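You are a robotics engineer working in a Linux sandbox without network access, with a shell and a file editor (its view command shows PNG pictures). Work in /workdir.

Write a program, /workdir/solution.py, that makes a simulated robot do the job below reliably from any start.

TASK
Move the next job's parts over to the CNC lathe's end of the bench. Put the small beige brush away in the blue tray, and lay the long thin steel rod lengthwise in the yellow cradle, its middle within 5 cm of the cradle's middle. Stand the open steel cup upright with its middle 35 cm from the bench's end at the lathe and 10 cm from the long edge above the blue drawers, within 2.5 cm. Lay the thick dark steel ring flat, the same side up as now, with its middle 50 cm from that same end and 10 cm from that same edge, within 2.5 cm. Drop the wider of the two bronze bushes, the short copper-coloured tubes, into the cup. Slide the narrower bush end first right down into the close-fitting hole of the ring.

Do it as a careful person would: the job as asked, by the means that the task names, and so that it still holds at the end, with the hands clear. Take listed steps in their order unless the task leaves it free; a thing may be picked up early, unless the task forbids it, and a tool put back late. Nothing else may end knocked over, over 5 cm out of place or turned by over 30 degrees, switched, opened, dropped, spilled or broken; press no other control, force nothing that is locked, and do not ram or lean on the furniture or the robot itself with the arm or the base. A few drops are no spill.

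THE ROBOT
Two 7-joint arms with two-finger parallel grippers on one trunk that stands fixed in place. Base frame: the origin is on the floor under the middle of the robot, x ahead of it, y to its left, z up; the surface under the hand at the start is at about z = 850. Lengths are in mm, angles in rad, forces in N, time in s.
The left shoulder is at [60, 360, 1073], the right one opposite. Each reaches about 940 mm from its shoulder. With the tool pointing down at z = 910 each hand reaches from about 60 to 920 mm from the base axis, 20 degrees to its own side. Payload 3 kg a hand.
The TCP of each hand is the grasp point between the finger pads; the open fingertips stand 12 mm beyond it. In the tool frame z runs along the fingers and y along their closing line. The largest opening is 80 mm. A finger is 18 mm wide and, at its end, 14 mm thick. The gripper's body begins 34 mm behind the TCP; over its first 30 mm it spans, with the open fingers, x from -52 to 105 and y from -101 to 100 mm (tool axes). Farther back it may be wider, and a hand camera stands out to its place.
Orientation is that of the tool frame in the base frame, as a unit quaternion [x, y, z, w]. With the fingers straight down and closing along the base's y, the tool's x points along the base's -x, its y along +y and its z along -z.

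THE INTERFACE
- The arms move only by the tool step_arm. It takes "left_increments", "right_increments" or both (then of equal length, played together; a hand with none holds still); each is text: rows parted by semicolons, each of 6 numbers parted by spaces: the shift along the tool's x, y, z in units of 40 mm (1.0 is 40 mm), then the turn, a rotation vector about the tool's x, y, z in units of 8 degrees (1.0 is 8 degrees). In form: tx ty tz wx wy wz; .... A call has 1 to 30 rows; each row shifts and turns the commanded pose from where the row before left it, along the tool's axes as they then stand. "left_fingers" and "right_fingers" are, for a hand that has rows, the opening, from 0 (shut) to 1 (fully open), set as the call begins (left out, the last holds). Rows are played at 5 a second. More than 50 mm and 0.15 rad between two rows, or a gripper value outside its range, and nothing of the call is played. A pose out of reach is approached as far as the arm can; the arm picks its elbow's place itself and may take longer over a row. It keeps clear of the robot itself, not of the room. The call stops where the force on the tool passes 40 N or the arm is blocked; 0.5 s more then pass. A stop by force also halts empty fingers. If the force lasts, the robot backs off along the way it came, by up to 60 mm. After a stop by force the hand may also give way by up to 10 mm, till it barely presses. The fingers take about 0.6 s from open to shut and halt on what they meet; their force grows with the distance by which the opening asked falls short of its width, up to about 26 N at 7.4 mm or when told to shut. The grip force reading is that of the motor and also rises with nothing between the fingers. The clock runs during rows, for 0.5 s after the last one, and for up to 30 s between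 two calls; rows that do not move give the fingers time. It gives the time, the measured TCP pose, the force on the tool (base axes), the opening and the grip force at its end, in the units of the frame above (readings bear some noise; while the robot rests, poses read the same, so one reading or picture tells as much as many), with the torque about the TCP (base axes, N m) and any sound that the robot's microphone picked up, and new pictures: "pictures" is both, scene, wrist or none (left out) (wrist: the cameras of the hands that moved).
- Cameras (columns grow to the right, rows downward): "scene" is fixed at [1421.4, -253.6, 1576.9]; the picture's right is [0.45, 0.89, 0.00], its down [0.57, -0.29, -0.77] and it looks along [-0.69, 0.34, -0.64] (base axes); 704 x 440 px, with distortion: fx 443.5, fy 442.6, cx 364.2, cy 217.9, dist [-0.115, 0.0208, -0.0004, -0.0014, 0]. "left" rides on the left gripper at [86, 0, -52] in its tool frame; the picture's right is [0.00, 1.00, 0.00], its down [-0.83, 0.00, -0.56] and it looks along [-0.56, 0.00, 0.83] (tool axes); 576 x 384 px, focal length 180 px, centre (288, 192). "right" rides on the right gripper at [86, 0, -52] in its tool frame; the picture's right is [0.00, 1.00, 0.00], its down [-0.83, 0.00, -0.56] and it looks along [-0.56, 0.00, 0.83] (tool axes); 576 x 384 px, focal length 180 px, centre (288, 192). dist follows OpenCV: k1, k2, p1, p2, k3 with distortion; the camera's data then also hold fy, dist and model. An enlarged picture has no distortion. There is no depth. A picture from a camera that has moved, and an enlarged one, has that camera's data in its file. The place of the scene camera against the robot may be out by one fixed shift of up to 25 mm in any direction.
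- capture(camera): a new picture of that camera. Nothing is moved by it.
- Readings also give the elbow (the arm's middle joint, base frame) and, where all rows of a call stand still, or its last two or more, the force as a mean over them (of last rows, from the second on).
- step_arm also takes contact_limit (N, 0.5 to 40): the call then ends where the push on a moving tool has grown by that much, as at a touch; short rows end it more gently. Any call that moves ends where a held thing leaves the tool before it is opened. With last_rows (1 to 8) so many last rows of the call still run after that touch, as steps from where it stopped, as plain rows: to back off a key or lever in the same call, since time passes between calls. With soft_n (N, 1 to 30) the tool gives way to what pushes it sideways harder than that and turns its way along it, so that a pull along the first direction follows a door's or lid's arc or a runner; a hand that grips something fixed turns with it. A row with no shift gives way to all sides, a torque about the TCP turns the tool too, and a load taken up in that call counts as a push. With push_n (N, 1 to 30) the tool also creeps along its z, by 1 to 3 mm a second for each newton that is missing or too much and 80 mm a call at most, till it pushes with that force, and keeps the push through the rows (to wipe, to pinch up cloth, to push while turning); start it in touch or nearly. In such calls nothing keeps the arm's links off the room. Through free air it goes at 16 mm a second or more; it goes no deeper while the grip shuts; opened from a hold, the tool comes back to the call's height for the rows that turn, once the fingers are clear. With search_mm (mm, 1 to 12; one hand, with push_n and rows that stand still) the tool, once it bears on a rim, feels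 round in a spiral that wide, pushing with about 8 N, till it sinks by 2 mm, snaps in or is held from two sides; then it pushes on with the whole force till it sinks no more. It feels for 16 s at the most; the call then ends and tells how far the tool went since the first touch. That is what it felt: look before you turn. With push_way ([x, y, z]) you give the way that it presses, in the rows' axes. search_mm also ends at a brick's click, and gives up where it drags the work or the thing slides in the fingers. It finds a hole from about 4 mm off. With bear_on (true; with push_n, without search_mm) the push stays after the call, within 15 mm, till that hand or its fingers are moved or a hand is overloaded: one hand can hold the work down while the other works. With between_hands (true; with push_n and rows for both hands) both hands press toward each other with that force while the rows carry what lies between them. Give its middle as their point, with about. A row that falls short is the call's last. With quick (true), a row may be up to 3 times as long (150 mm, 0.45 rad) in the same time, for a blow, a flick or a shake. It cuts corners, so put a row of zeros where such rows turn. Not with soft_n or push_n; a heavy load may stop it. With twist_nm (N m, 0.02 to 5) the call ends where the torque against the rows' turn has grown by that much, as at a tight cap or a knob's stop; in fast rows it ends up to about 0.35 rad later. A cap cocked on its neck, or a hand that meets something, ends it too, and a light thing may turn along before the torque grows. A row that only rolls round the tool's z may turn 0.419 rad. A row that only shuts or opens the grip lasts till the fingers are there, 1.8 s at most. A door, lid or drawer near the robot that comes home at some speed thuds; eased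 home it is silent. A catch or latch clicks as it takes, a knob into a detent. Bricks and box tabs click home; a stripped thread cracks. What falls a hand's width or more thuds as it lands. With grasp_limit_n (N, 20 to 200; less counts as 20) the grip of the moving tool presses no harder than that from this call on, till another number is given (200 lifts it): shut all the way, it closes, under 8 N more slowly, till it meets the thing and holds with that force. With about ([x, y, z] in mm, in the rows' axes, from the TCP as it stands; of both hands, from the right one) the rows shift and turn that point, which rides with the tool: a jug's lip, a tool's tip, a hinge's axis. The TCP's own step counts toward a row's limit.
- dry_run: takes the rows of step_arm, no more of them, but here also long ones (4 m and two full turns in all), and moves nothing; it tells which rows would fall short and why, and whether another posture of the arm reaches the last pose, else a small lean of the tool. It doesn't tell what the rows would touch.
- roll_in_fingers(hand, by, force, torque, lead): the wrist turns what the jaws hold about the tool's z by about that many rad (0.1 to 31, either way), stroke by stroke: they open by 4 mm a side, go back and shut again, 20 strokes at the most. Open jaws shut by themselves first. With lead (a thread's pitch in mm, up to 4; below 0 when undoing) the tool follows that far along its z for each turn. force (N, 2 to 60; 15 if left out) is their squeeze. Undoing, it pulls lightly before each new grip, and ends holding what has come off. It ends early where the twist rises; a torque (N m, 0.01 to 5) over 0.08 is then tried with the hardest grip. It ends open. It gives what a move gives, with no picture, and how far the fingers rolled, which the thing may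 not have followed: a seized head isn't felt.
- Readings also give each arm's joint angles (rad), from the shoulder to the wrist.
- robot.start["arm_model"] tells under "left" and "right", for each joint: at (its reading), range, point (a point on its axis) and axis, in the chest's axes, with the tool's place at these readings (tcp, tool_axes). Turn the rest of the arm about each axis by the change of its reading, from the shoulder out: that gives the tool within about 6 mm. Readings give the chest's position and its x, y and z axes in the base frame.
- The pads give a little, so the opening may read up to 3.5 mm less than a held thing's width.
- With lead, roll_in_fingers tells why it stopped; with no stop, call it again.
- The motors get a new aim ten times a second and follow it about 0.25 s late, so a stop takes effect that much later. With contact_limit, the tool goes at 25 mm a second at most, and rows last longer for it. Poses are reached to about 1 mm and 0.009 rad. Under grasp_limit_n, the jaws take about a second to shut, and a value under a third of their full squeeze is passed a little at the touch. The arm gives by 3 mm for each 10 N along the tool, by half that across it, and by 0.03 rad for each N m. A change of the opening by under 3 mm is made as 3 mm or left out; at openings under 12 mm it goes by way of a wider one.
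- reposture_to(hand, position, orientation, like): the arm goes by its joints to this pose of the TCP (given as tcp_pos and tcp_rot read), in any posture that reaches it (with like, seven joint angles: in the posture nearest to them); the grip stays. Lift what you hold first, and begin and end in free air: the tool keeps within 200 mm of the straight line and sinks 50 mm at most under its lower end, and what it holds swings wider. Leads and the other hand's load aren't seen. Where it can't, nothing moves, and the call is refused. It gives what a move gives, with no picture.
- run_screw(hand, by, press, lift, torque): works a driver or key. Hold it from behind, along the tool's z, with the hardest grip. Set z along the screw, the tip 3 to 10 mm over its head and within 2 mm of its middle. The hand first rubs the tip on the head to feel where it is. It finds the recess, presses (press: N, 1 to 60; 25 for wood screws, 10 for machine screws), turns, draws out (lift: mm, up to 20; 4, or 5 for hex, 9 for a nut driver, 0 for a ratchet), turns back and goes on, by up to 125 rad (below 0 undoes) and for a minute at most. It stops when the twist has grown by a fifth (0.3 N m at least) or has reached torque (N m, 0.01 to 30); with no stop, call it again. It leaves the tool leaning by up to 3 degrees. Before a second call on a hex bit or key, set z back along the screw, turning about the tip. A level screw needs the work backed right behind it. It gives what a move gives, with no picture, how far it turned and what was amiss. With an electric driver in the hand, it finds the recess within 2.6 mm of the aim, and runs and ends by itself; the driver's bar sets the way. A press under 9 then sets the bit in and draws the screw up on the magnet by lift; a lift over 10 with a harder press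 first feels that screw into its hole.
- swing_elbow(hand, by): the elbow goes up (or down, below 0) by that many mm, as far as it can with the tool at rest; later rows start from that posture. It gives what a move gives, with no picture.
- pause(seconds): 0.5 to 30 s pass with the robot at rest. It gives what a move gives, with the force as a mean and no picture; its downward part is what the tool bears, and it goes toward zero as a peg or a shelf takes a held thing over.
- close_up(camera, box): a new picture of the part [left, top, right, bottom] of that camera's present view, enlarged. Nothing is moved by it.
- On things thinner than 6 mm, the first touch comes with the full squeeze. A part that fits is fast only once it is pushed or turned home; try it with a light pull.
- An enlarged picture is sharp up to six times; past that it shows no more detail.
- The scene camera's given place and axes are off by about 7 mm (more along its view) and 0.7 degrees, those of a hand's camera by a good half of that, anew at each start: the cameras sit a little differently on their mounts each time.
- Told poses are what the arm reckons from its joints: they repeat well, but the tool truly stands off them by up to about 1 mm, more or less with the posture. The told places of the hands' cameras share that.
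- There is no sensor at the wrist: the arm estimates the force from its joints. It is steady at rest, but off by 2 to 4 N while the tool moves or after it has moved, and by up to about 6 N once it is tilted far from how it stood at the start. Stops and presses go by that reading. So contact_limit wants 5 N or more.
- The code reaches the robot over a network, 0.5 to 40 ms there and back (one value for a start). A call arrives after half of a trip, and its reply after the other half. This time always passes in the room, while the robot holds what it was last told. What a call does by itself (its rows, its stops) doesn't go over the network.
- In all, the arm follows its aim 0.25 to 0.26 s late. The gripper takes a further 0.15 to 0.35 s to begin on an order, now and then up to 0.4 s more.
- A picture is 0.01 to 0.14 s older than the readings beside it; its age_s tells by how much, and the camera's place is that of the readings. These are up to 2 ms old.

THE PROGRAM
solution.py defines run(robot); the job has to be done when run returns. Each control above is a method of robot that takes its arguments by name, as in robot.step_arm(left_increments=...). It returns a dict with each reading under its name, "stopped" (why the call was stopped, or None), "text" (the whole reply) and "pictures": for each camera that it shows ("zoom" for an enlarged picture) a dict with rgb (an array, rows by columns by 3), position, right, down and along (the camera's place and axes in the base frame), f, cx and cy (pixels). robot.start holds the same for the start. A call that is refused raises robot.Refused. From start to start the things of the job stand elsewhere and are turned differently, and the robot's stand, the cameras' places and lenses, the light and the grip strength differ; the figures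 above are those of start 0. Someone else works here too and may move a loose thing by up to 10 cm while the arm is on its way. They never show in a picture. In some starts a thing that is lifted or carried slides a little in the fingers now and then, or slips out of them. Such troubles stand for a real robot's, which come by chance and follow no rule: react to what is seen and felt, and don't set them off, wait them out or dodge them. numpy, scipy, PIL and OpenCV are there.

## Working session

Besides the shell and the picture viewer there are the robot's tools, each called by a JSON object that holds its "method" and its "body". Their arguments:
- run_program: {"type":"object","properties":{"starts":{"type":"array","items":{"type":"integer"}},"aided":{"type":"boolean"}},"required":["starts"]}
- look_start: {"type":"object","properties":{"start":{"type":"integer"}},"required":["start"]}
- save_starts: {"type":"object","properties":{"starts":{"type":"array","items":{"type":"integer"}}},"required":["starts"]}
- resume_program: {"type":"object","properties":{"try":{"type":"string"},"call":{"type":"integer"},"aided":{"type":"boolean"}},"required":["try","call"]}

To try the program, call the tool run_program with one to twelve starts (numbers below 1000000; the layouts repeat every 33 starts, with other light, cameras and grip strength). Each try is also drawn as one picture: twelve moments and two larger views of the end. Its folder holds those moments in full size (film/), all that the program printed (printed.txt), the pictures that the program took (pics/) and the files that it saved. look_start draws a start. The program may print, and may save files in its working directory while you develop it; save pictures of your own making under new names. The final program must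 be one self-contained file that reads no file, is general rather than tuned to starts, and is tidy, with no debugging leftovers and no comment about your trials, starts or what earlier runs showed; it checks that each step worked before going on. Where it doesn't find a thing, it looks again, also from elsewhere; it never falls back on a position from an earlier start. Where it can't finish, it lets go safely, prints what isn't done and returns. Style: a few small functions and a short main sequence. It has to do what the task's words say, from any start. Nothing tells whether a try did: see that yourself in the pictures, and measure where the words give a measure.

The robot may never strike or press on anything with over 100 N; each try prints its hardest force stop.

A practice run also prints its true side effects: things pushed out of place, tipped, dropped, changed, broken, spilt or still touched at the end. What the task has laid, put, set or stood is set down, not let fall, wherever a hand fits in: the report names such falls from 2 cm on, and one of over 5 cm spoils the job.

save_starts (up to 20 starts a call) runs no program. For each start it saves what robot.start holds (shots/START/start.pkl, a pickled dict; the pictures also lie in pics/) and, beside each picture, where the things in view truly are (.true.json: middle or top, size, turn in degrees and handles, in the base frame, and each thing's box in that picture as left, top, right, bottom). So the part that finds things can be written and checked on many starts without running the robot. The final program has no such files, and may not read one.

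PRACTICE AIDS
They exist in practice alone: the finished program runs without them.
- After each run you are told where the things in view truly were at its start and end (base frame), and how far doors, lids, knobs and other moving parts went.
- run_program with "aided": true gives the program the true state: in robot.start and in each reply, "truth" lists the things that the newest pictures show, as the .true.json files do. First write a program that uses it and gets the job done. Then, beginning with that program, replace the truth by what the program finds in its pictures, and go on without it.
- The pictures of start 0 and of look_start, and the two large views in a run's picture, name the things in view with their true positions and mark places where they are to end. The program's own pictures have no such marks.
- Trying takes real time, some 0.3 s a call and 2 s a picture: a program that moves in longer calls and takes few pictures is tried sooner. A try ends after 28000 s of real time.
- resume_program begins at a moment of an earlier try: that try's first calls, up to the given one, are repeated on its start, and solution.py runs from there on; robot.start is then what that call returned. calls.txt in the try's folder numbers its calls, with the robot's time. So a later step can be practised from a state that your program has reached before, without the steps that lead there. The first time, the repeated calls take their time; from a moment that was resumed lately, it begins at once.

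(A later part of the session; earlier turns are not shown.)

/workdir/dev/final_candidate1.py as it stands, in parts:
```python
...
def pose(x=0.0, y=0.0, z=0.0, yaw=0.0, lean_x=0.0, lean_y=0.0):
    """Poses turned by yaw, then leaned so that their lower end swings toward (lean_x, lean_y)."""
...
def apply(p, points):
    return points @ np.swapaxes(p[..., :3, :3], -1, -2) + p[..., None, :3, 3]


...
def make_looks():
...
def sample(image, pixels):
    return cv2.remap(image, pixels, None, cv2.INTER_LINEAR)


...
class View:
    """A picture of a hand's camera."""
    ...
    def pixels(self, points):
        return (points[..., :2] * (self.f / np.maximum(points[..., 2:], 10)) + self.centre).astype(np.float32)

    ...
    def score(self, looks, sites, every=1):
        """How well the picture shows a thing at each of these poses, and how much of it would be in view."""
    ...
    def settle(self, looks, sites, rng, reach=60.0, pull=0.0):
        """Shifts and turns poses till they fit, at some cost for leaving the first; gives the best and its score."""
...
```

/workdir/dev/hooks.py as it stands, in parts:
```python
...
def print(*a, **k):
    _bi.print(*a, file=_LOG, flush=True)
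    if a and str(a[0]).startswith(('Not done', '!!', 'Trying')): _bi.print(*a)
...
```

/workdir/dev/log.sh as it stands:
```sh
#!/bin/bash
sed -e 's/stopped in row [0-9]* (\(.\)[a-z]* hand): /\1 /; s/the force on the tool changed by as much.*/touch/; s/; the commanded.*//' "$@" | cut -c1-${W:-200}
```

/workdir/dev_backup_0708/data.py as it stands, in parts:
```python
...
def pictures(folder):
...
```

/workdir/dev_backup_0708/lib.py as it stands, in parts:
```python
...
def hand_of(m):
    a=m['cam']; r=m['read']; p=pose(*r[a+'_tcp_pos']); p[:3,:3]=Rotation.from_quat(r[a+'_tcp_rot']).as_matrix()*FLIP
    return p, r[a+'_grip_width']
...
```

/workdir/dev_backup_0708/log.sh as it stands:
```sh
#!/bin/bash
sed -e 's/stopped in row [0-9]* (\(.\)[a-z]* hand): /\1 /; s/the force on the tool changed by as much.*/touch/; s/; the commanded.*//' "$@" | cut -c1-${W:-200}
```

{"method": "run_program", "body": {"starts": [132,133,134,135,138,145,148,150,174,151], "aided": true}}

```text
start 132: the program ran to its end; ended at 2379 s after 1121 calls; force stops 0; side effects: none; picture: runs/024_start132/film.png
truly, at the start (base frame, mm): small hand brush middle [840.0, -150.0, 877.0], turned 0.0 degrees; bush tray top [949.0, 218.0, 854.0], turned 126.0 degrees; long drift middle [796.0, 498.0, 858.0], turned 8.0 degrees; yellow cradle seat top [840.0, -150.0, 877.0], turned -90.0 degrees; steel housing middle [621.0, 160.0, 880.0], turned -159.0 degrees; bench front strip top [695.0, 150.0, 850.0], turned -90.0 degrees; ring gauge middle [750.0, 90.0, 862.0], turned -90.0 degrees; large bronze bush middle [707.0, 175.0, 867.0], turned -16.0 degrees; small bronze bush middle [687.0, 367.0, 867.0], turned -169.0 degrees; ring gauge bore top [750.0, 90.0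, 850.0], turned -90.0 degrees; yellow cradle middle [840.0, -150.0, 881.0], turned -90.0 degrees
truly, at the end (base frame, mm): small hand brush middle [840.0, -150.0, 877.0], turned 0.0 degrees; bush tray top [949.0, 218.0, 854.0], turned 126.0 degrees; long drift middle [622.0, 59.0, 858.0], turned 135.0 degrees; yellow cradle seat top [840.0, -150.0, 877.0], turned -90.0 degrees; steel housing middle [672.0, -202.0, 880.0], turned 171.0 degrees; bench front strip top [695.0, 150.0, 850.0], turned -90.0 degrees; ring gauge middle [667.0, -54.0, 862.0], turned -91.0 degrees; large bronze bush middle [671.0, -202.0, 875.0], turned -1.0 degrees; small bronze bush middle [667.0, -54.0, 867.0], turned 161.0 degrees; ring gauge bore top [667.0, -54.0, 850.0], turned -91.0 degrees; lube button middle [450.0, -562.0, 1078.0], slid to -0.0 (shut 0.0, open 4.0); spindle jog button middle [550.0, -562.0, 1078.0], slid to -0.0 (shut 0.0, open 4.0); turret index button middle [650.0, -562.0, 1078.0], slid to -0.0 (shut 0.0, open 4.0)
truly, parts that move: lube button slides from 0 (shut) to 4 (open) mm: -0 at the start, -0 to -0 on the way, -0 at the end; spindle jog button slides from 0 (shut) to 4 (open) mm: -0 at the start, -0 to -0 on the way, -0 at the end; turret index button slides from 0 (shut) to 4 (open) mm: -0 at the start, -0 to -0 on the way, -0 at the end; left bench drawer slides from 0 (shut) to 400 (open) mm: 0 at the start, 0 to 0 on the way, 0 at the end; kitchen scale tare button slides from 0 (shut) to 2 (open) mm: -0 at the start, -0 to -0 on the way, -0 at the end; right bench drawer slides from 0 (shut) to 400 (open) mm: 0 at the start, 0 to 0 on the way, 0 at the end; chuck button slides from 0 (shut) to 4 (open) mm: -0 at the start, -0 to -0 on the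 way, -0 at the end; cycle stop button slides from 0 (shut) to 4 (open) mm: -0 at the start, -0 to -0 on the way, -0 at the end
Not done: the brush does not get to its place
Not done: the rod does not get to its place

start 133: the program ran to its end; ended at 445 s after 203 calls; force stops 0; side effects: none; picture: runs/024_start133/film.png
truly, at the start (base frame, mm): small hand brush middle [790.0, -250.0, 877.0], turned 0.0 degrees; bush tray top [847.0, 39.0, 854.0], turned -169.0 degrees; long drift middle [680.0, 359.0, 858.0], turned 120.0 degrees; yellow cradle seat top [790.0, -250.0, 877.0], turned -90.0 degrees; steel housing middle [593.0, -34.0, 880.0], turned 121.0 degrees; bench front strip top [645.0, 50.0, 850.0], turned -90.0 degrees; ring gauge middle [593.0, -174.0, 862.0], turned 34.0 degrees; large bronze bush middle [598.0, 181.0, 867.0], turned 81.0 degrees; small bronze bush middle [580.0, 110.0, 867.0], turned -90.0 degrees; ring gauge bore top [593.0, -174.0, 850.0], turned 34.0 degrees; work light switch middle [610.0, -657.0, 1208.0], turned to 30.0 degrees (shut -30.0, open 30.0); lathe emergency stop middle [440.0, -645.0, 1205.0], slid to 0.0 (shut 0.0, open 7.0); turret index button middle [600.0, -662.0, 1078.0], slid to -0.0 (shut 0.0, open 4.0); spindle jog button middle [500.0, -662.0, 1078.0], slid to -0.0 (shut 0.0, open 4.0); speed dial middle [750.0, -657.0, 1208.0], turned to 0.0 degrees (shut -50.0, open 50.0); chuck button middle [700.0, -662.0, 1078.0], slid to -0.0 (shut 0.0, open 4.0)
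truly, at the end (base frame, mm): small hand brush middle [832.0, 43.0, 871.0], turned 23.0 degrees; bush tray top [847.0, 39.0, 854.0], turned -169.0 degrees; long drift middle [791.0, -243.0, 868.0], turned 90.0 degrees; yellow cradle seat top [790.0, -250.0, 877.0], turned -90.0 degrees; steel housing middle [622.0, -299.0, 880.0], turned 91.0 degrees; bench front strip top [645.0, 50.0, 850.0], turned -90.0 degrees; ring gauge middle [617.0, -151.0, 862.0], turned 49.0 degrees; large bronze bush middle [624.0, -300.0, 875.0], turned 36.0 degrees; small bronze bush middle [617.0, -151.0, 867.0], turned -105.0 degrees; ring gauge bore top [617.0, -151.0, 850.0], turned 49.0 degrees; lathe emergency stop middle [440.0, -645.0, 1205.0], slid to 0.0 (shut 0.0, open 7.0); lube button middle [400.0, -662.0, 1078.0], slid to -0.0 (shut 0.0, open 4.0); spindle jog button middle [500.0, -662.0, 1078.0], slid to -0.0 (shut 0.0, open 4.0); turret index button middle [600.0, -662.0, 1078.0], slid to -0.0 (shut 0.0, open 4.0); work light switch middle [610.0, -657.0, 1208.0], turned to 30.0 degrees (shut -30.0, open 30.0)
truly, parts that move: work light switch turns from -30 (shut) to 30 (open) degrees: 30 at the start, 30 to 30 on the way, 30 at the end; lathe emergency stop slides from 0 (shut) to 7 (open) mm: 0 at the start, 0 to 0 on the way, 0 at the end; turret index button slides from 0 (shut) to 4 (open) mm: -0 at the start, -0 to -0 on the way, -0 at the end; spindle jog button slides from 0 (shut) to 4 (open) mm: -0 at the start, -0 to -0 on the way, -0 at the end; speed dial turns from -50 (shut) to 50 (open) degrees: 0 at the start, 0 to 0 on the way, 0 at the end; chuck button slides from 0 (shut) to 4 (open) mm: -0 at the start, -0 to -0 on the way, -0 at the end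; lube button slides from 0 (shut) to 4 (open) mm: -0 at the start, -0 to -0 on the way, -0 at the end; kitchen scale tare button slides from 0 (shut) to 2 (open) mm: -0 at the start, -0 to -0 on the way, -0 at the end
Trying again, as the rod was lost on the way.
Trying again, as the rod was lost on the way.

start 134: the program ran to its end; ended at 464 s after 201 calls; force stops 0; side effects: none; picture: runs/024_start134/film.png
truly, at the start (base frame, mm): small hand brush middle [790.0, -200.0, 877.0], turned 0.0 degrees; bush tray top [944.0, 248.0, 854.0], turned 63.0 degrees; long drift middle [611.0, 341.0, 858.0], turned -176.0 degrees; yellow cradle seat top [790.0, -200.0, 877.0], turned -90.0 degrees; steel housing middle [566.0, -122.0, 880.0], turned -139.0 degrees; bench front strip top [645.0, 100.0, 850.0], turned -90.0 degrees; ring gauge middle [700.0, 40.0, 862.0], turned -90.0 degrees; large bronze bush middle [655.0, 133.0, 867.0], turned 90.0 degrees; small bronze bush middle [598.0, 291.0, 867.0], turned -95.0 degrees; ring gauge bore top [700.0, 40.0, 850.0], turned -90.0 degrees; lathe emergency stop middle [440.0, -595.0, 1205.0], slid to 0.0 (shut 0.0, open 7.0); spindle jog button middle [500.0, -612.0, 1078.0], slid to -0.0 (shut 0.0, open 4.0); lube button middle [400.0, -612.0, 1078.0], slid to -0.0 (shut 0.0, open 4.0); yellow cradle middle [790.0, -200.0, 881.0], turned -90.0 degrees; work light switch middle [610.0, -607.0, 1208.0], turned to 30.0 degrees (shut -30.0, open 30.0); turret index button middle [600.0, -612.0, 1078.0], slid to -0.0 (shut 0.0, open 4.0)
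truly, at the end (base frame, mm): small hand brush middle [939.0, 231.0, 871.0], turned -33.0 degrees; bush tray top [944.0, 248.0, 854.0], turned 63.0 degrees; long drift middle [790.0, -192.0, 868.0], turned 90.0 degrees; yellow cradle seat top [790.0, -200.0, 877.0], turned -90.0 degrees; steel housing middle [620.0, -246.0, 880.0], turned -154.0 degrees; bench front strip top [645.0, 100.0, 850.0], turned -90.0 degrees; ring gauge middle [618.0, -100.0, 862.0], turned -73.0 degrees; large bronze bush middle [621.0, -248.0, 875.0], turned 60.0 degrees; small bronze bush middle [618.0, -100.0, 867.0], turned -125.0 degrees; ring gauge bore top [618.0, -100.0, 850.0], turned -73.0 degrees; lube button middle [400.0, -612.0, 1078.0], slid to -0.0 (shut 0.0, open 4.0); lathe emergency stop middle [440.0, -595.0, 1205.0], slid to 0.0 (shut 0.0, open 7.0); spindle jog button middle [500.0, -612.0, 1078.0], slid to -0.0 (shut 0.0, open 4.0); turret index button middle [600.0, -612.0, 1078.0], slid to -0.0 (shut 0.0, open 4.0); work light switch middle [610.0, -607.0, 1208.0], turned to 30.0 degrees (shut -30.0, open 30.0); chuck button middle [700.0, -612.0, 1078.0], slid to -0.0 (shut 0.0, open 4.0)
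truly, parts that move: lathe emergency stop slides from 0 (shut) to 7 (open) mm: 0 at the start, 0 to 0 on the way, 0 at the end; spindle jog button slides from 0 (shut) to 4 (open) mm: -0 at the start, -0 to -0 on the way, -0 at the end; lube button slides from 0 (shut) to 4 (open) mm: -0 at the start, -0 to -0 on the way, -0 at the end; work light switch turns from -30 (shut) to 30 (open) degrees: 30 at the start, 30 to 30 on the way, 30 at the end; turret index button slides from 0 (shut) to 4 (open) mm: -0 at the start, -0 to -0 on the way, -0 at the end; chuck button slides from 0 (shut) to 4 (open) mm: -0 at the start, -0 to -0 on the way, -0 at the end; kitchen scale tare button slides from 0 (shut) to 2 (open) mm: -0 at the start, -0 to -0 on the way, -0 at the end; left bench drawer slides from 0 (shut) to 400 (open) mm: 0 at the start, 0 to 0 on the way, 0 at the end

start 135: the program ran to its end; ended at 538 s after 237 calls; force stops 0; side effects: none; picture: runs/024_start135/film.png
truly, at the start (base frame, mm): small hand brush middle [840.0, -200.0, 877.0], turned 0.0 degrees; bush tray top [972.0, 321.0, 854.0], turned 52.0 degrees; long drift middle [785.0, 338.0, 858.0], turned -102.0 degrees; yellow cradle seat top [840.0, -200.0, 877.0], turned -90.0 degrees; steel housing middle [639.0, -35.0, 880.0], turned -170.0 degrees; bench front strip top [695.0, 100.0, 850.0], turned -90.0 degrees; ring gauge middle [738.0, 27.0, 862.0], turned 6.0 degrees; large bronze bush middle [680.0, 313.0, 867.0], turned -42.0 degrees; small bronze bush middle [615.0, 220.0, 867.0], turned -91.0 degrees; ring gauge bore top [738.0, 27.0, 850.0], turned 6.0 degrees; yellow cradle middle [840.0, -200.0, 881.0], turned -90.0 degrees
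truly, at the end (base frame, mm): small hand brush middle [962.0, 307.0, 871.0], turned 4.0 degrees; bush tray top [972.0, 321.0, 854.0], turned 52.0 degrees; long drift middle [842.0, -207.0, 868.0], turned -90.0 degrees; yellow cradle seat top [839.0, -200.0, 877.0], turned -90.0 degrees; steel housing middle [672.0, -245.0, 880.0], turned 175.0 degrees; bench front strip top [695.0, 100.0, 850.0], turned -90.0 degrees; ring gauge middle [674.0, -91.0, 862.0], turned 21.0 degrees; large bronze bush middle [671.0, -247.0, 875.0], turned -88.0 degrees; small bronze bush middle [674.0, -91.0, 867.0], turned -105.0 degrees; ring gauge bore top [674.0, -91.0, 850.0], turned 21.0 degrees; lube button middle [450.0, -612.0, 1078.0], slid to -0.0 (shut 0.0, open 4.0); lathe emergency stop middle [490.0, -595.0, 1205.0], slid to 0.0 (shut 0.0, open 7.0); spindle jog button middle [550.0, -612.0, 1078.0], slid to -0.0 (shut 0.0, open 4.0); turret index button middle [650.0, -612.0, 1078.0], slid to -0.0 (shut 0.0, open 4.0); work light switch middle [660.0, -607.0, 1208.0], turned to 30.0 degrees (shut -30.0, open 30.0)
truly, parts that move: lube button slides from 0 (shut) to 4 (open) mm: -0 at the start, -0 to -0 on the way, -0 at the end; lathe emergency stop slides from 0 (shut) to 7 (open) mm: 0 at the start, 0 to 0 on the way, 0 at the end; spindle jog button slides from 0 (shut) to 4 (open) mm: -0 at the start, -0 to -0 on the way, -0 at the end; turret index button slides from 0 (shut) to 4 (open) mm: -0 at the start, -0 to -0 on the way, -0 at the end; work light switch turns from -30 (shut) to 30 (open) degrees: 30 at the start, 30 to 30 on the way, 30 at the end; kitchen scale tare button slides from 0 (shut) to 2 (open) mm: -0 at the start, -0 to -0 on the way, -0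 at the end; left bench drawer slides from 0 (shut) to 400 (open) mm: 0 at the start, 0 to 0 on the way, 0 at the end; right bench drawer slides from 0 (shut) to 400 (open) mm: 0 at the start, 0 to 0 on the way, 0 at the end

start 138: the program ran to its end; ended at 479 s after 208 calls; force stops 0; side effects: none; picture: runs/024_start138/film.png
truly, at the start (base frame, mm): small hand brush middle [790.0, -150.0, 877.0], turned 0.0 degrees; bush tray top [882.0, 315.0, 854.0], turned -152.0 degrees; long drift middle [673.0, 438.0, 858.0], turned -123.0 degrees; yellow cradle seat top [790.0, -150.0, 877.0], turned -90.0 degrees; steel housing middle [565.0, 25.0, 880.0], turned 133.0 degrees; bench front strip top [645.0, 150.0, 850.0], turned -90.0 degrees; ring gauge middle [681.0, 88.0, 862.0], turned -102.0 degrees; large bronze bush middle [713.0, 216.0, 867.0], turned 95.0 degrees; small bronze bush middle [544.0, 276.0, 867.0], turned 91.0 degrees; ring gauge bore top [681.0, 88.0, 850.0], turned -102.0 degrees; lathe emergency stop middle [440.0, -545.0, 1205.0], slid to 0.0 (shut 0.0, open 7.0)
truly, at the end (base frame, mm): small hand brush middle [866.0, 307.0, 871.0], turned -8.0 degrees; bush tray top [882.0, 315.0, 854.0], turned -152.0 degrees; long drift middle [789.0, -143.0, 868.0], turned 90.0 degrees; yellow cradle seat top [790.0, -150.0, 877.0], turned -90.0 degrees; steel housing middle [619.0, -199.0, 880.0], turned 119.0 degrees; bench front strip top [645.0, 150.0, 850.0], turned -90.0 degrees; ring gauge middle [623.0, -45.0, 862.0], turned -116.0 degrees; large bronze bush middle [619.0, -199.0, 875.0], turned 63.0 degrees; small bronze bush middle [623.0, -45.0, 867.0], turned 78.0 degrees; ring gauge bore top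 [623.0, -45.0, 850.0], turned -116.0 degrees; lube button middle [400.0, -562.0, 1078.0], slid to -0.0 (shut 0.0, open 4.0); lathe emergency stop middle [440.0, -545.0, 1205.0], slid to 0.0 (shut 0.0, open 7.0); spindle jog button middle [500.0, -562.0, 1078.0], slid to -0.0 (shut 0.0, open 4.0); turret index button middle [600.0, -562.0, 1078.0], slid to -0.0 (shut 0.0, open 4.0); work light switch middle [610.0, -557.0, 1208.0], turned to 30.0 degrees (shut -30.0, open 30.0); main switch middle [440.0, -559.0, 1408.0], turned to 45.0 degrees (shut -45.0, open 45.0)
truly, parts that move: lathe emergency stop slides from 0 (shut) to 7 (open) mm: 0 at the start, 0 to 0 on the way, 0 at the end; lube button slides from 0 (shut) to 4 (open) mm: -0 at the start, -0 to -0 on the way, -0 at the end; spindle jog button slides from 0 (shut) to 4 (open) mm: -0 at the start, -0 to -0 on the way, -0 at the end; turret index button slides from 0 (shut) to 4 (open) mm: -0 at the start, -0 to -0 on the way, -0 at the end; work light switch turns from -30 (shut) to 30 (open) degrees: 30 at the start, 30 to 30 on the way, 30 at the end; main switch turns from -45 (shut) to 45 (open) degrees: 45 at the start, 45 to 45 on the way, 45 at the end; right bench drawer slides from 0 (shut) to 400 (open) mm: 0 at the start, 0 to 0 on the way, 0 at the end; chuck button slides from 0 (shut) to 4 (open) mm: -0 at the start, -0 to -0 on the way, -0 at the end
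Trying again, as the rod was lost on the way.

start 145: the program ran to its end; ended at 456 s after 196 calls; force stops 0; side effects: none; picture: runs/024_start145/film.png
truly, at the start (base frame, mm): small hand brush middle [790.0, -250.0, 877.0], turned 0.0 degrees; bush tray top [899.0, 81.0, 854.0], turned 9.0 degrees; long drift middle [634.0, 449.0, 858.0], turned 70.0 degrees; yellow cradle seat top [790.0, -250.0, 877.0], turned -90.0 degrees; steel housing middle [572.0, 27.0, 880.0], turned 6.0 degrees; bench front strip top [645.0, 50.0, 850.0], turned -90.0 degrees; ring gauge middle [562.0, -92.0, 862.0], turned 17.0 degrees; large bronze bush middle [679.0, -2.0, 867.0], turned 134.0 degrees; small bronze bush middle [543.0, 97.0, 867.0], turned 89.0 degrees; ring gauge bore top [562.0, -92.0, 850.0], turned 17.0 degrees; work light switch middle [610.0, -657.0, 1208.0], turned to 30.0 degrees (shut -30.0, open 30.0); lathe emergency stop middle [440.0, -645.0, 1205.0], slid to 0.0 (shut 0.0, open 7.0); turret index button middle [600.0, -662.0, 1078.0], slid to -0.0 (shut 0.0, open 4.0); spindle jog button middle [500.0, -662.0, 1078.0], slid to -0.0 (shut 0.0, open 4.0); speed dial middle [750.0, -657.0, 1208.0], turned to 0.0 degrees (shut -50.0, open 50.0); chuck button middle [700.0, -662.0, 1078.0], slid to -0.0 (shut 0.0, open 4.0)
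truly, at the end (base frame, mm): small hand brush middle [884.0, 71.0, 871.0], turned 167.0 degrees; bush tray top [899.0, 81.0, 854.0], turned 9.0 degrees; long drift middle [791.0, -247.0, 868.0], turned -90.0 degrees; yellow cradle seat top [790.0, -250.0, 877.0], turned -90.0 degrees; steel housing middle [621.0, -300.0, 880.0], turned -55.0 degrees; bench front strip top [645.0, 50.0, 850.0], turned -90.0 degrees; ring gauge middle [617.0, -153.0, 862.0], turned 20.0 degrees; large bronze bush middle [619.0, -300.0, 875.0], turned 74.0 degrees; small bronze bush middle [617.0, -153.0, 867.0], turned 74.0 degrees; ring gauge bore top [617.0, -153.0, 850.0], turned 20.0 degrees; lathe emergency stop middle [440.0, -645.0, 1205.0], slid to 0.0 (shut 0.0, open 7.0); lube button middle [400.0, -662.0, 1078.0], slid to -0.0 (shut 0.0, open 4.0); spindle jog button middle [500.0, -662.0, 1078.0], slid to -0.0 (shut 0.0, open 4.0); turret index button middle [600.0, -662.0, 1078.0], slid to -0.0 (shut 0.0, open 4.0); work light switch middle [610.0, -657.0, 1208.0], turned to 30.0 degrees (shut -30.0, open 30.0); main switch middle [440.0, -659.0, 1408.0], turned to 45.0 degrees (shut -45.0, open 45.0)
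truly, parts that move: work light switch turns from -30 (shut) to 30 (open) degrees: 30 at the start, 30 to 30 on the way, 30 at the end; lathe emergency stop slides from 0 (shut) to 7 (open) mm: 0 at the start, 0 to 0 on the way, 0 at the end; turret index button slides from 0 (shut) to 4 (open) mm: -0 at the start, -0 to -0 on the way, -0 at the end; spindle jog button slides from 0 (shut) to 4 (open) mm: -0 at the start, -0 to -0 on the way, -0 at the end; speed dial turns from -50 (shut) to 50 (open) degrees: 0 at the start, 0 to 0 on the way, 0 at the end; chuck button slides from 0 (shut) to 4 (open) mm: -0 at the start, -0 to -0 on the way, -0 at the end; lube button slides from 0 (shut) to 4 (open) mm: -0 at the start, -0 to -0 on the way, -0 at the end; main switch turns from -45 (shut) to 45 (open) degrees: 45 at the start, 45 to 45 on the way, 45 at the end

start 148: the program ran to its end; ended at 883 s after 395 calls; force stops 0; side effects: none; picture: runs/024_start148/film.png
truly, at the start (base frame, mm): small hand brush middle [790.0, -250.0, 877.0], turned 0.0 degrees; bush tray top [956.0, 160.0, 854.0], turned -133.0 degrees; long drift middle [557.0, 296.0, 858.0], turned 70.0 degrees; yellow cradle seat top [790.0, -250.0, 877.0], turned -90.0 degrees; steel housing middle [576.0, -65.0, 880.0], turned -129.0 degrees; bench front strip top [645.0, 50.0, 850.0], turned -90.0 degrees; ring gauge middle [745.0, 95.0, 862.0], turned 35.0 degrees; large bronze bush middle [757.0, 274.0, 867.0], turned -42.0 degrees; small bronze bush middle [646.0, 270.0, 867.0], turned 132.0 degrees; ring gauge bore top [745.0, 95.0, 850.0], turned 35.0 degrees; yellow cradle middle [790.0, -250.0, 881.0], turned -90.0 degrees
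truly, at the end (base frame, mm): small hand brush middle [946.0, 147.0, 871.0], turned 11.0 degrees; bush tray top [956.0, 160.0, 854.0], turned -133.0 degrees; long drift middle [790.0, -257.0, 868.0], turned 90.0 degrees; yellow cradle seat top [790.0, -250.0, 877.0], turned -90.0 degrees; steel housing middle [620.0, -297.0, 880.0], turned -169.0 degrees; bench front strip top [645.0, 50.0, 850.0], turned -90.0 degrees; ring gauge middle [617.0, -151.0, 862.0], turned 37.0 degrees; large bronze bush middle [620.0, -297.0, 875.0], turned -121.0 degrees; small bronze bush middle [616.0, -151.0, 867.0], turned 112.0 degrees; ring gauge bore top [617.0, -151.0, 850.0], turned 37.0 degrees; lathe emergency stop middle [440.0, -645.0, 1205.0], slid to 0.0 (shut 0.0, open 7.0); lube button middle [400.0, -662.0, 1078.0], slid to -0.0 (shut 0.0, open 4.0); spindle jog button middle [500.0, -662.0, 1078.0], slid to -0.0 (shut 0.0, open 4.0); turret index button middle [600.0, -662.0, 1078.0], slid to -0.0 (shut 0.0, open 4.0); work light switch middle [610.0, -657.0, 1208.0], turned to 30.0 degrees (shut -30.0, open 30.0)
truly, parts that move: lathe emergency stop slides from 0 (shut) to 7 (open) mm: 0 at the start, 0 to 0 on the way, 0 at the end; lube button slides from 0 (shut) to 4 (open) mm: -0 at the start, -0 to -0 on the way, -0 at the end; spindle jog button slides from 0 (shut) to 4 (open) mm: -0 at the start, -0 to -0 on the way, -0 at the end; turret index button slides from 0 (shut) to 4 (open) mm: -0 at the start, -0 to -0 on the way, -0 at the end; work light switch turns from -30 (shut) to 30 (open) degrees: 30 at the start, 30 to 30 on the way, 30 at the end; kitchen scale tare button slides from 0 (shut) to 2 (open) mm: -0 at the start, -0 to -0 on the way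, -0 at the end; left bench drawer slides from 0 (shut) to 400 (open) mm: 0 at the start, 0 to 0 on the way, 0 at the end; right bench drawer slides from 0 (shut) to 400 (open) mm: 0 at the start, 0 to 0 on the way, 0 at the end
Trying again, as the cup was lost on the way.
Trying again, as the wide bush was lost on the way.
Trying again, as the narrow bush does not go in.
Trying again, as the narrow bush does not go in.
Trying again, as the narrow bush was lost on the way.
Trying again, as the narrow bush was lost on the way.

start 150: the program ran to its end; ended at 512 s after 223 calls; force stops 0; side effects: none; picture: runs/024_start150/film.png
truly, at the start (base frame, mm): small hand brush middle [840.0, -200.0, 877.0], turned 0.0 degrees; bush tray top [916.0, 279.0, 854.0], turned 99.0 degrees; long drift middle [733.0, 261.0, 858.0], turned 88.0 degrees; yellow cradle seat top [840.0, -200.0, 877.0], turned -90.0 degrees; steel housing middle [632.0, -58.0, 880.0], turned 160.0 degrees; bench front strip top [695.0, 100.0, 850.0], turned -90.0 degrees; ring gauge middle [794.0, 4.0, 862.0], turned 179.0 degrees; large bronze bush middle [658.0, 276.0, 867.0], turned -104.0 degrees; small bronze bush middle [613.0, 352.0, 867.0], turned 162.0 degrees; ring gauge bore top [794.0, 4.0, 850.0], turned 179.0 degrees; yellow cradle middle [840.0, -200.0, 881.0], turned -90.0 degrees; lathe emergency stop middle [490.0, -595.0, 1205.0], slid to 0.0 (shut 0.0, open 7.0); spindle jog button middle [550.0, -612.0, 1078.0], slid to -0.0 (shut 0.0, open 4.0); work light switch middle [660.0, -607.0, 1208.0], turned to 30.0 degrees (shut -30.0, open 30.0); right bench drawer middle [747.0, -217.0, 734.0], slid to 0.0 (shut 0.0, open 400.0); chuck button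 middle [750.0, -612.0, 1078.0], slid to -0.0 (shut 0.0, open 4.0)
truly, at the end (base frame, mm): small hand brush middle [918.0, 287.0, 871.0], turned -177.0 degrees; bush tray top [916.0, 279.0, 854.0], turned 99.0 degrees; long drift middle [840.0, -191.0, 868.0], turned 90.0 degrees; yellow cradle seat top [840.0, -200.0, 877.0], turned -90.0 degrees; steel housing middle [671.0, -249.0, 880.0], turned 145.0 degrees; bench front strip top [695.0, 100.0, 850.0], turned -90.0 degrees; ring gauge middle [673.0, -96.0, 862.0], turned 119.0 degrees; large bronze bush middle [671.0, -250.0, 875.0], turned -119.0 degrees; small bronze bush middle [673.0, -96.0, 867.0], turned 132.0 degrees; ring gauge bore top [673.0, -96.0, 850.0], turned 119.0 degrees; lube button middle [450.0, -612.0, 1078.0], slid to -0.0 (shut 0.0, open 4.0); lathe emergency stop middle [490.0, -595.0, 1205.0], slid to 0.0 (shut 0.0, open 7.0); spindle jog button middle [550.0, -612.0, 1078.0], slid to -0.0 (shut 0.0, open 4.0); work light switch middle [660.0, -607.0, 1208.0], turned to 30.0 degrees (shut -30.0, open 30.0)
truly, parts that move: lathe emergency stop slides from 0 (shut) to 7 (open) mm: 0 at the start, 0 to 0 on the way, 0 at the end; spindle jog button slides from 0 (shut) to 4 (open) mm: -0 at the start, -0 to -0 on the way, -0 at the end; work light switch turns from -30 (shut) to 30 (open) degrees: 30 at the start, 30 to 30 on the way, 30 at the end; right bench drawer slides from 0 (shut) to 400 (open) mm: 0 at the start, 0 to 0 on the way, 0 at the end; chuck button slides from 0 (shut) to 4 (open) mm: -0 at the start, -0 to -0 on the way, -0 at the end; left bench drawer slides from 0 (shut) to 400 (open) mm: 0 at the start, 0 to 0 on the way, 0 at the end; cycle stop button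 slides from 0 (shut) to 4 (open) mm: -0 at the start, -0 to -0 on the way, -0 at the end; cycle start button slides from 0 (shut) to 4 (open) mm: -0 at the start, -0 to -0 on the way, -0 at the end

start 174: the program ran to its end; ended at 563 s after 239 calls; force stops 0; side effects: none; picture: runs/024_start174/film.png
truly, at the start (base frame, mm): small hand brush middle [790.0, -200.0, 877.0], turned 0.0 degrees; bush tray top [957.0, 199.0, 854.0], turned -106.0 degrees; long drift middle [592.0, 391.0, 858.0], turned 119.0 degrees; yellow cradle seat top [790.0, -200.0, 877.0], turned -90.0 degrees; steel housing middle [565.0, -93.0, 880.0], turned 168.0 degrees; bench front strip top [645.0, 100.0, 850.0], turned -90.0 degrees; ring gauge middle [684.0, 49.0, 862.0], turned -163.0 degrees; large bronze bush middle [699.0, 214.0, 867.0], turned 97.0 degrees; small bronze bush middle [603.0, 188.0, 867.0], turned 50.0 degrees; ring gauge bore top [684.0, 49.0, 850.0], turned -163.0 degrees; work light switch middle [610.0, -607.0, 1208.0], turned to 30.0 degrees (shut -30.0, open 30.0); speed dial middle [750.0, -607.0, 1208.0], turned to 0.0 degrees (shut -50.0, open 50.0); yellow cradle middle [790.0, -200.0, 881.0], turned -90.0 degrees; chuck button middle [700.0, -612.0, 1078.0], slid to -0.0 (shut 0.0, open 4.0); turret index button middle [600.0, -612.0, 1078.0], slid to -0.0 (shut 0.0, open 4.0); lathe emergency stop middle [440.0, -595.0, 1205.0], slid to 0.0 (shut 0.0, open 7.0)
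truly, at the end (base frame, mm): small hand brush middle [957.0, 189.0, 871.0], turned -10.0 degrees; bush tray top [957.0, 199.0, 854.0], turned -106.0 degrees; long drift middle [790.0, -194.0, 868.0], turned 90.0 degrees; yellow cradle seat top [790.0, -200.0, 877.0], turned -90.0 degrees; steel housing middle [620.0, -249.0, 880.0], turned 153.0 degrees; bench front strip top [645.0, 100.0, 850.0], turned -90.0 degrees; ring gauge middle [615.0, -103.0, 862.0], turned -162.0 degrees; large bronze bush middle [620.0, -248.0, 875.0], turned 112.0 degrees; small bronze bush middle [615.0, -103.0, 867.0], turned 21.0 degrees; ring gauge bore top [615.0, -103.0, 850.0], turned -162.0 degrees; lube button middle [400.0, -612.0, 1078.0], slid to -0.0 (shut 0.0, open 4.0); lathe emergency stop middle [440.0, -595.0, 1205.0], slid to 0.0 (shut 0.0, open 7.0); spindle jog button middle [500.0, -612.0, 1078.0], slid to -0.0 (shut 0.0, open 4.0); turret index button middle [600.0, -612.0, 1078.0], slid to -0.0 (shut 0.0, open 4.0); work light switch middle [610.0, -607.0, 1208.0], turned to 30.0 degrees (shut -30.0, open 30.0); chuck button middle [700.0, -612.0, 1078.0], slid to -0.0 (shut 0.0, open 4.0)
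truly, parts that move: work light switch turns from -30 (shut) to 30 (open) degrees: 30 at the start, 30 to 30 on the way, 30 at the end; speed dial turns from -50 (shut) to 50 (open) degrees: 0 at the start, 0 to 0 on the way, 0 at the end; chuck button slides from 0 (shut) to 4 (open) mm: -0 at the start, -0 to -0 on the way, -0 at the end; turret index button slides from 0 (shut) to 4 (open) mm: -0 at the start, -0 to -0 on the way, -0 at the end; lathe emergency stop slides from 0 (shut) to 7 (open) mm: 0 at the start, 0 to 0 on the way, 0 at the end; lube button slides from 0 (shut) to 4 (open) mm: -0 at the start, -0 to -0 on the way, -0 at the end; spindle jog button slides from 0 (shut) to 4 (open) mm: -0 at the start, -0 to -0 on the way, -0 at the end; left bench drawer slides from 0 (shut) to 400 (open) mm: 0 at the start, 0 to 0 on the way, 0 at the end

start 151: the program ran to its end; ended at 451 s after 197 calls; force stops 0; side effects: none; picture: runs/024_start151/film.png
truly, at the start (base frame, mm): small hand brush middle [840.0, -200.0, 877.0], turned 0.0 degrees; bush tray top [925.0, 263.0, 854.0], turned 164.0 degrees; long drift middle [763.0, 480.0, 858.0], turned 17.0 degrees; yellow cradle seat top [840.0, -200.0, 877.0], turned -90.0 degrees; steel housing middle [652.0, 76.0, 880.0], turned -128.0 degrees; bench front strip top [695.0, 100.0, 850.0], turned -90.0 degrees; ring gauge middle [639.0, -64.0, 862.0], turned -62.0 degrees; large bronze bush middle [694.0, 170.0, 867.0], turned -152.0 degrees; small bronze bush middle [608.0, 327.0, 867.0], turned 77.0 degrees; ring gauge bore top [639.0, -64.0, 850.0], turned -62.0 degrees; lathe emergency stop middle [490.0, -595.0, 1205.0], slid to 0.0 (shut 0.0, open 7.0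); lube button middle [450.0, -612.0, 1078.0], slid to -0.0 (shut 0.0, open 4.0); spindle jog button middle [550.0, -612.0, 1078.0], slid to -0.0 (shut 0.0, open 4.0); yellow cradle middle [840.0, -200.0, 881.0], turned -90.0 degrees; work light switch middle [660.0, -607.0, 1208.0], turned to 30.0 degrees (shut -30.0, open 30.0); turret index button middle [650.0, -612.0, 1078.0], slid to -0.0 (shut 0.0, open 4.0)
truly, at the end (base frame, mm): small hand brush middle [908.0, 267.0, 871.0], turned -4.0 degrees; bush tray top [925.0, 263.0, 854.0], turned 164.0 degrees; long drift middle [842.0, -190.0, 868.0], turned 90.0 degrees; yellow cradle seat top [839.0, -200.0, 877.0], turned -90.0 degrees; steel housing middle [670.0, -247.0, 880.0], turned -143.0 degrees; bench front strip top [695.0, 100.0, 850.0], turned -90.0 degrees; ring gauge middle [675.0, -93.0, 862.0], turned -62.0 degrees; large bronze bush middle [670.0, -246.0, 875.0], turned -151.0 degrees; small bronze bush middle [675.0, -93.0, 867.0], turned 46.0 degrees; ring gauge bore top [675.0, -93.0, 850.0], turned -62.0 degrees; lube button middle [450.0, -612.0, 1078.0], slid to -0.0 (shut 0.0, open 4.0); lathe emergency stop middle [490.0, -595.0, 1205.0], slid to 0.0 (shut 0.0, open 7.0); spindle jog button middle [550.0, -612.0, 1078.0], slid to -0.0 (shut 0.0, open 4.0); turret index button middle [650.0, -612.0, 1078.0], slid to -0.0 (shut 0.0, open 4.0); work light switch middle [660.0, -607.0, 1208.0], turned to 30.0 degrees (shut -30.0, open 30.0)
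truly, parts that move: lathe emergency stop slides from 0 (shut) to 7 (open) mm: 0 at the start, 0 to 0 on the way, 0 at the end; lube button slides from 0 (shut) to 4 (open) mm: -0 at the start, -0 to -0 on the way, -0 at the end; spindle jog button slides from 0 (shut) to 4 (open) mm: -0 at the start, -0 to -0 on the way, -0 at the end; work light switch turns from -30 (shut) to 30 (open) degrees: 30 at the start, 30 to 30 on the way, 30 at the end; turret index button slides from 0 (shut) to 4 (open) mm: -0 at the start, -0 to -0 on the way, -0 at the end; kitchen scale tare button slides from 0 (shut) to 2 (open) mm: -0 at the start, -0 to -0 on the way, -0 at the end; left bench drawer slides from 0 (shut) to 400 (open) mm: 0 at the start, 0 to 0 on the way, 0 at the end; right bench drawer slides from 0 (shut) to 400 (open) mm: 0 at the start, 0 to 0 on the way, 0 at the end
```

```bash
cd /workdir; W=170 dev/log.sh runs/024_start132/log.txt | head -42; echo; grep -A60 "^narrow bush" runs/024_start148/log.txt | W=130 dev/log.sh | grep -v touch | head -56; echo; wc -l /tmp/fuzz.txt; grep -c Trouble /tmp/fuzz.txt
```

```text
    [4] look l cup 0.56 [ -2.8 -12.1   0. ] | ring 0.53 [-13.2  -7.6   0. ] | wide 0.62 [-9.1  8.7  0. ]
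    [6] look l cup None [ -2.8 -12.1   0. ] | wide None [-9.1  8.7  0. ]
    [8] look l 
    [10] look l 
    [14] look r tray 0.64 [  6.5 -12.2   0.   -3.1]
    [16] look r tray None [  6.5 -12.2   0.   -3.1]
    [18] look r tray None [  6.5 -12.2   0.   -3.1]
corner [ 572.    -552.109    0.   ] (572.0, -550.0)
    [22] look r tray None [  6.5 -12.2   0.   -3.1]
    [24] look r tray None [  6.5 -12.2   0.   -3.1]
    [26] look r tray None [  6.5 -12.2   0.   -3.1]
    [28] look r tray None [  6.5 -12.2   0.   -3.1]
    [32] look l 
    [34] look l 
brush right relay [ 826.03 -145.44  888.42   -0.04    0.21   -0.01] [-13.73   0.    28.42   0.     0.21  -0.  ]
    [38] look r BRUS None [-0.2  4.1  0.   3.1]
    [40] look r 
    [42] look r 
    [45] look r 
    [47] look r 
    [49] look r 
    [51] look r 
    [53] look r 
    [57] look l 
    [59] look l 
brush right relay [ 826.08 -145.32  888.42   -0.04    0.21   -0.01] [-13.73   0.    28.42   0.     0.21  -0.  ]
    [63] look r BRUS None [-0.2  4.1  0.   3.1]
    [65] look r 
    [67] look r 
    [70] look r 
    [72] look r 
    [74] look r 
    [76] look r 
    [78] look r 
    [82] look l 
    [84] look l 
brush right relay [ 825.79 -145.18  888.42   -0.04    0.21   -0.01] [-13.73   0.    28.42   0.     0.21  -0.  ]
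    [88] look r BRUS None [-0.5  4.3  0.   3.1]
    [90] look r 
    [92] look r 
    [95] look r 
    [97] look r 

narrow bush left direct [646.34 269.5  880.    -0.26  -0.    -0.  ] [ 0.  0. 30.  0. -0. -0.]
    [181] look l NARR 0.83 [ 0.2 -0.6  0. ]
    [183] look l NARR 0.83 [-0.1 -0.7  0. ]
    [190] look l RING 0.73 [0.7 0.5 0. ] | HELD [-1.1 -0.6  1.1] tilt 0 w 30.3
   slide depth 0.1
Trying again, as the narrow bush does not go in.
    [198] look l HELD [-1.1 -1.5  1.2] tilt 0 w 30.3
    [205] look l NARR 0.82 [ 0.4 -0.9  0. ]
narrow bush left direct [646.7    0.71 880.    -0.52  -0.    -0.  ] [ 0.  0. 30.  0. -0. -0.]
    [207] look l NARR 0.81 [ 0.  -1.3  0. ]
    [209] look l NARR 0.8 [ 0.6 -0.7  0. ]
    [215] look l RING 0.74 [0.9 1.2 0. ] | HELD [ 0.3 -0.7 -0.1] tilt 0 w 30.2
   slide depth -0.0
Trying again, as the narrow bush does not go in.
    [223] look l HELD [-0.3 -1.1  0.2] tilt 0 w 30.2
    [230] look l NARR 0.82 [ 0.7 -1.5  0. ]
narrow bush left direct [648.07   0.24 880.    -0.52  -0.    -0.  ] [ 0.  0. 30.  0. -0. -0.]
    [232] look l NARR 0.82 [ 0.7 -1.5  0. ]
    [234] look l NARR 0.81 [ 0.7 -1.1  0. ]
    [240] look l RING 0.72 [1.2 0.3 0. ] | HELD [ 0.7 -1.4 -0.2] tilt 0 w 30.2
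   slide depth 13.9
    [252] look l NARR 0.83 [ 2.2 -2.8 -0.5]
    [255] look l 
    [259] look r 
    [261] look r rod 0.49 [-52.8   1.5   0.   -0.1]
    [263] look r rod None [-52.8   1.5   0.   -0.1]
narrow bush left relay [ 608.37 -158.21  891.5    -0.79   -0.     -0.  ] [ 0.   0.  41.5  0.  -0.  -0. ]
    [267] look l rod None [-52.8   1.5   0.   -0.1] | NARR 0.85 [ 2.1 -0.   0.5]
    [269] look l rod None [-52.8   1.5   0.   -0.1] | NARR 0.84 [1.9 0.1 0.5]
    [275] look l rod None [-52.8   1.5   0.   -0.1] | HELD [ 1.3 -0.9 -0.5] tilt 0 w 29.9
    [282] look l rod None [-52.8   1.5   0.   -0.1] | NARR 0.82 [ 0.8 -0.4  0. ]
    [286] look r rod 0.51 [-53.5  -0.5   0.   -0. ]
    [290] look l rod None [-53.5  -0.5   0.   -0. ]
narrow bush left direct [648.5    0.38 880.    -0.52  -0.    -0.  ] [ 0.  0. 30.  0. -0. -0.]
    [292] look l rod None [-53.5  -0.5   0.   -0. ] | NARR 0.82 [ 0.1 -0.5  0. ]
    [294] look l rod None [-53.5  -0.5   0.   -0. ] | NARR 0.8 [ 0.7 -0.3  0. ]
    [300] look l rod None [-53.5  -0.5   0.   -0. ] | RING 0.72 [0.1 1.2 0. ] | HELD [ 1.5 -0.9  0.4] tilt 1 w 30.2
   slide depth 14.4
    [312] look l rod None [-53.5  -0.5   0.   -0. ] | NARR 0.83 [ 2.8 -2.8 -0.5]
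narrow bush left relay [ 605.45 -158.86  891.     -0.79   -0.     -0.  ] [ 0.   0.  41.5  0.  -0.  -0. ]
    [315] look l rod None [-53.5  -0.5   0.   -0. ] | NARR 0.85 [2.1 0.3 1. ]
    [317] look l rod None [-53.5  -0.5   0.   -0. ] | NARR 0.83 [1.7 0.3 0.5]
      [322] stop [610.7, -53.7, 915.8] [0.2, -0.3, 0.2] 19.9 l the held thing left the tool
Trying again, as the narrow bush was lost on the way.
    [325] look l rod 0.49 [-40.8   0.2   0.   -0.1] | NARR 0.77 [1.9 0.3 0. ]
ring left direct [ 583.76 -179.64  869.5    -0.79   -0.     -0.  ] [  0.  -26.6  19.5   0.   -0.   -0. ]
    [327] look l rod None [-40.8   0.2   0.   -0.1] | RING 0.73 [0.7 0.5 0. ]
    [329] look l rod None [-40.8   0.2   0.   -0.1] | RING 0.73 [0.8 0.4 0. ]
    [335] look l rod None [-40.8   0.2   0.   -0.1] | HELD [ 0.1 -1.1  0.7] tilt 0 w 26.1
    [342] look l rod None [-40.8   0.2   0.   -0.1] | RING 0.74 [0.7 0.2 0. ]
narrow bush left direct [605.46 -67.36 880.    -1.05  -0.    -0.  ] [ 0.  0. 30.  0. -0. -0.]
    [344] look l rod None [-40.8   0.2   0.   -0.1] | NARR 0.8 [ 2.2 -1.1  0. ]
    [346] look l crad 0.49 [-17.2   2.4   0.    3.1] | rod None [-40.8   0.2   0.   -0.1] | NARR 0.78 [ 2.1 -0.6  0. ]
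      [350] stop [605.4, -66.4, 914.3] [0.2, 1.3, 1.1] 0.0 l the held thing left the tool
Trying again, as the narrow bush was lost on the way.
    [353] look l rod None [-40.8   0.2   0.   -0.1] | NARR 0.8 [ 1.9 -0.4  0. ]

200 /tmp/fuzz.txt
1
```

```bash
cd /workdir; grep Trouble /tmp/fuzz.txt | cut -c1-900; awk '{print $2}' /tmp/fuzz.txt | sort -n | uniq -c | tr '\n' ' '; ls runs/024_start132/pics | head -30 | tr '\n' ' '; cat dev/lib.py
```

```text
18 6 6s [Trouble('no hand can bring the rod to its place')] ({'cradle': [840.0, -200.0, -1.6], 'tray': [916.0, 279.0, 1.7], 'brush': [840.0, -200.0, 0.0], 'rod': [817.1, 309.3, 1.7], 'cup': [603.0, 9.7, 0.0], 'ring': [781.9, 5.8, 0.0], 'wide bush': [653.8, 208.9, 0.0], 'narrow bush': [615.4, 351.2, 0.0]}, ['bru r l12 c22/20 r51/60', 'bru l l22 c35/18 r114/33', 'cup r l0 c60/37 r149/184', 'rin l l0 c19/21 r29/50', 'wid r l15 c53/52 r39/227', 'nar l l0 c60/27 r251/40 dip 0.0'])
      2 6      29 7     126 8      41 9       2 10 000_left.json 000_left.png 000_right.json 000_right.png 000_scene.json 000_scene.png 005_left.json 005_left.png 008_left.json 008_left.png 011_left.json 011_left.png 014_left.json 014_left.png 020_right.json 020_right.png 023_right.json 023_right.png 026_right.json 026_right.png 028_right.json 028_right.png 031_right.json 031_right.png 033_right.json 033_right.png 036_right.json 036_right.png 038_right.json 038_right.png import sys; sys.path.insert(0,'/workdir/dev')
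from data import *
exec(''.join(open('/workdir/dev/'+n).read() for n in ('p1_core.py','p2_things.py','p3_sight.py','p3_cell.py')))
np.set_printoptions(suppress=True, linewidth=200, precision=2)
def hand_of(m):
    a=m['cam']; r=m['read']; p=pose(*r[a+'_tcp_pos']); p[:3,:3]=Rotation.from_quat(r[a+'_tcp_rot']).as_matrix()*FLIP
    return p, r[a+'_grip_width']
def draw(im,view,looks,site,col,s=1):
    fr=np.linalg.inv(view.camera)@site; m=np.concatenate([g for _,g in looks.edges])
    P=apply(fr,m[:,:3]); w=m[:,3:6]@fr[:3,:3].T; side=m[:,6:9]@fr[:3,:3].T
    n=np.cross(w,P); n/=np.linalg.norm(n,axis=1,keepdims=True)
    px=view.pixels(P-m[:,9:10]*n)[(side*P).sum(1)<0]
    for u,v in px: cv2.circle(im,(int((u+.5)*s),int((v+.5)*s)),1,col,-1)
```

```bash
cd /workdir; cat dev/data.py; export OMP_NUM_THREADS=1 OPENBLAS_NUM_THREADS=1; cat > /tmp/b.py <<'EOF'
import sys; sys.path.insert(0,'/workdir/dev')
from lib import *
L=make_looks(); ims=[]; rng=np.random.default_rng(0)
for k,(f,c,m) in enumerate(pictures('runs/024_start132')):
    if m['n'] not in (14,18,22,34,38,40,42): continue
    hand,w=hand_of(m); v=View(c,hand,w); T=pose(840,-150,860,0)
    s,sc=v.settle(replace(L['brush'],colour='tan'),T[None],rng,15,pull=.002)
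    px=v.pixels(apply(np.linalg.inv(v.camera)@s,L['brush'].spots))[None]
    hsv=cv2.cvtColor(cv2.GaussianBlur(c['rgb'].astype(np.float32)/255,(0,0),.7),cv2.COLOR_RGB2HSV)
    cp=v.pixels(apply(np.linalg.inv(v.camera)@pose(840,-150,850,np.pi/2),L['cradle'].spots))[None]
    print(m['n'],m['cam'],'tan score',round(sc,2),'beige',v.score(L['brush'],s[None])[0],'hsv',np.median(sample(hsv,px)[0],0),'cradle',np.median(sample(hsv,cp)[0],0))
    if m['n'] in (34,38): ims+= [c['rgb'][...,::-1],cv2.cvtColor((v.colours['tan']*255).astype(np.uint8),cv2.COLOR_GRAY2BGR)]
cv2.imwrite('/tmp/b.png',np.vstack([np.hstack(ims[:2]),np.hstack(ims[2:])]))
EOF
python3 /tmp/b.py
```

```text
import json, pickle, glob, os, cv2, numpy as np
from scipy.spatial.transform import Rotation
def pictures(folder):
    meta = pickle.load(open(folder + '/meta.pkl', 'rb'))
    files = [f for f in sorted(glob.glob(folder + '/pics/*.png')) if not os.path.basename(f).startswith('000_')]
    assert len(files) == len(meta), (folder, len(files), len(meta))
    for a, b in zip(meta[-2::-1], meta[:0:-1]):
        a['truth'] = {**b['truth'], **a['truth']}
    for f, m in zip(files, meta):
        if m['cam'] == 'scene': continue
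        c = json.load(open(f[:-4] + '.json')); c['rgb'] = cv2.imread(f)[..., ::-1].copy()
        yield f, c, m
def tpose(m, name):
    t = m['truth'][name]; p = t.get('centre') or t['top']
    return p[0], p[1], t.get('foot_top_z', [850])[0], np.radians(t['yaw'])
def proj(c, P):
    q = (np.asarray(P, float) - c['position']) @ np.array([c['right'], c['down'], c['along']]).T
    return q[..., :2] / q[..., 2:] * c['f'] + [c['cx'], c['cy']]
14 right tan score 0.0 beige [0.] hsv [0. 0. 0.] cradle [0. 0. 0.]
18 right tan score 0.01 beige [0.03] hsv [44.81  0.27  0.68] cradle [56.8   0.64  0.56]
22 right tan score 0.02 beige [0.01] hsv [44.59  0.27  0.68] cradle [57.26  0.54  0.65]
34 left tan score 0.7 beige [0.74] hsv [36.41  0.37  0.67] cradle [49.23  0.75  0.56]
38 right tan score 0.0 beige [0.] hsv [46.07  0.28  0.55] cradle [56.99  0.59  0.54]
40 right tan score 0.0 beige [0.] hsv [45.51  0.27  0.74] cradle [56.9   0.55  0.69]
42 right tan score 0.01 beige [0.] hsv [45.82  0.27  0.66] cradle [56.75  0.59  0.58]
```

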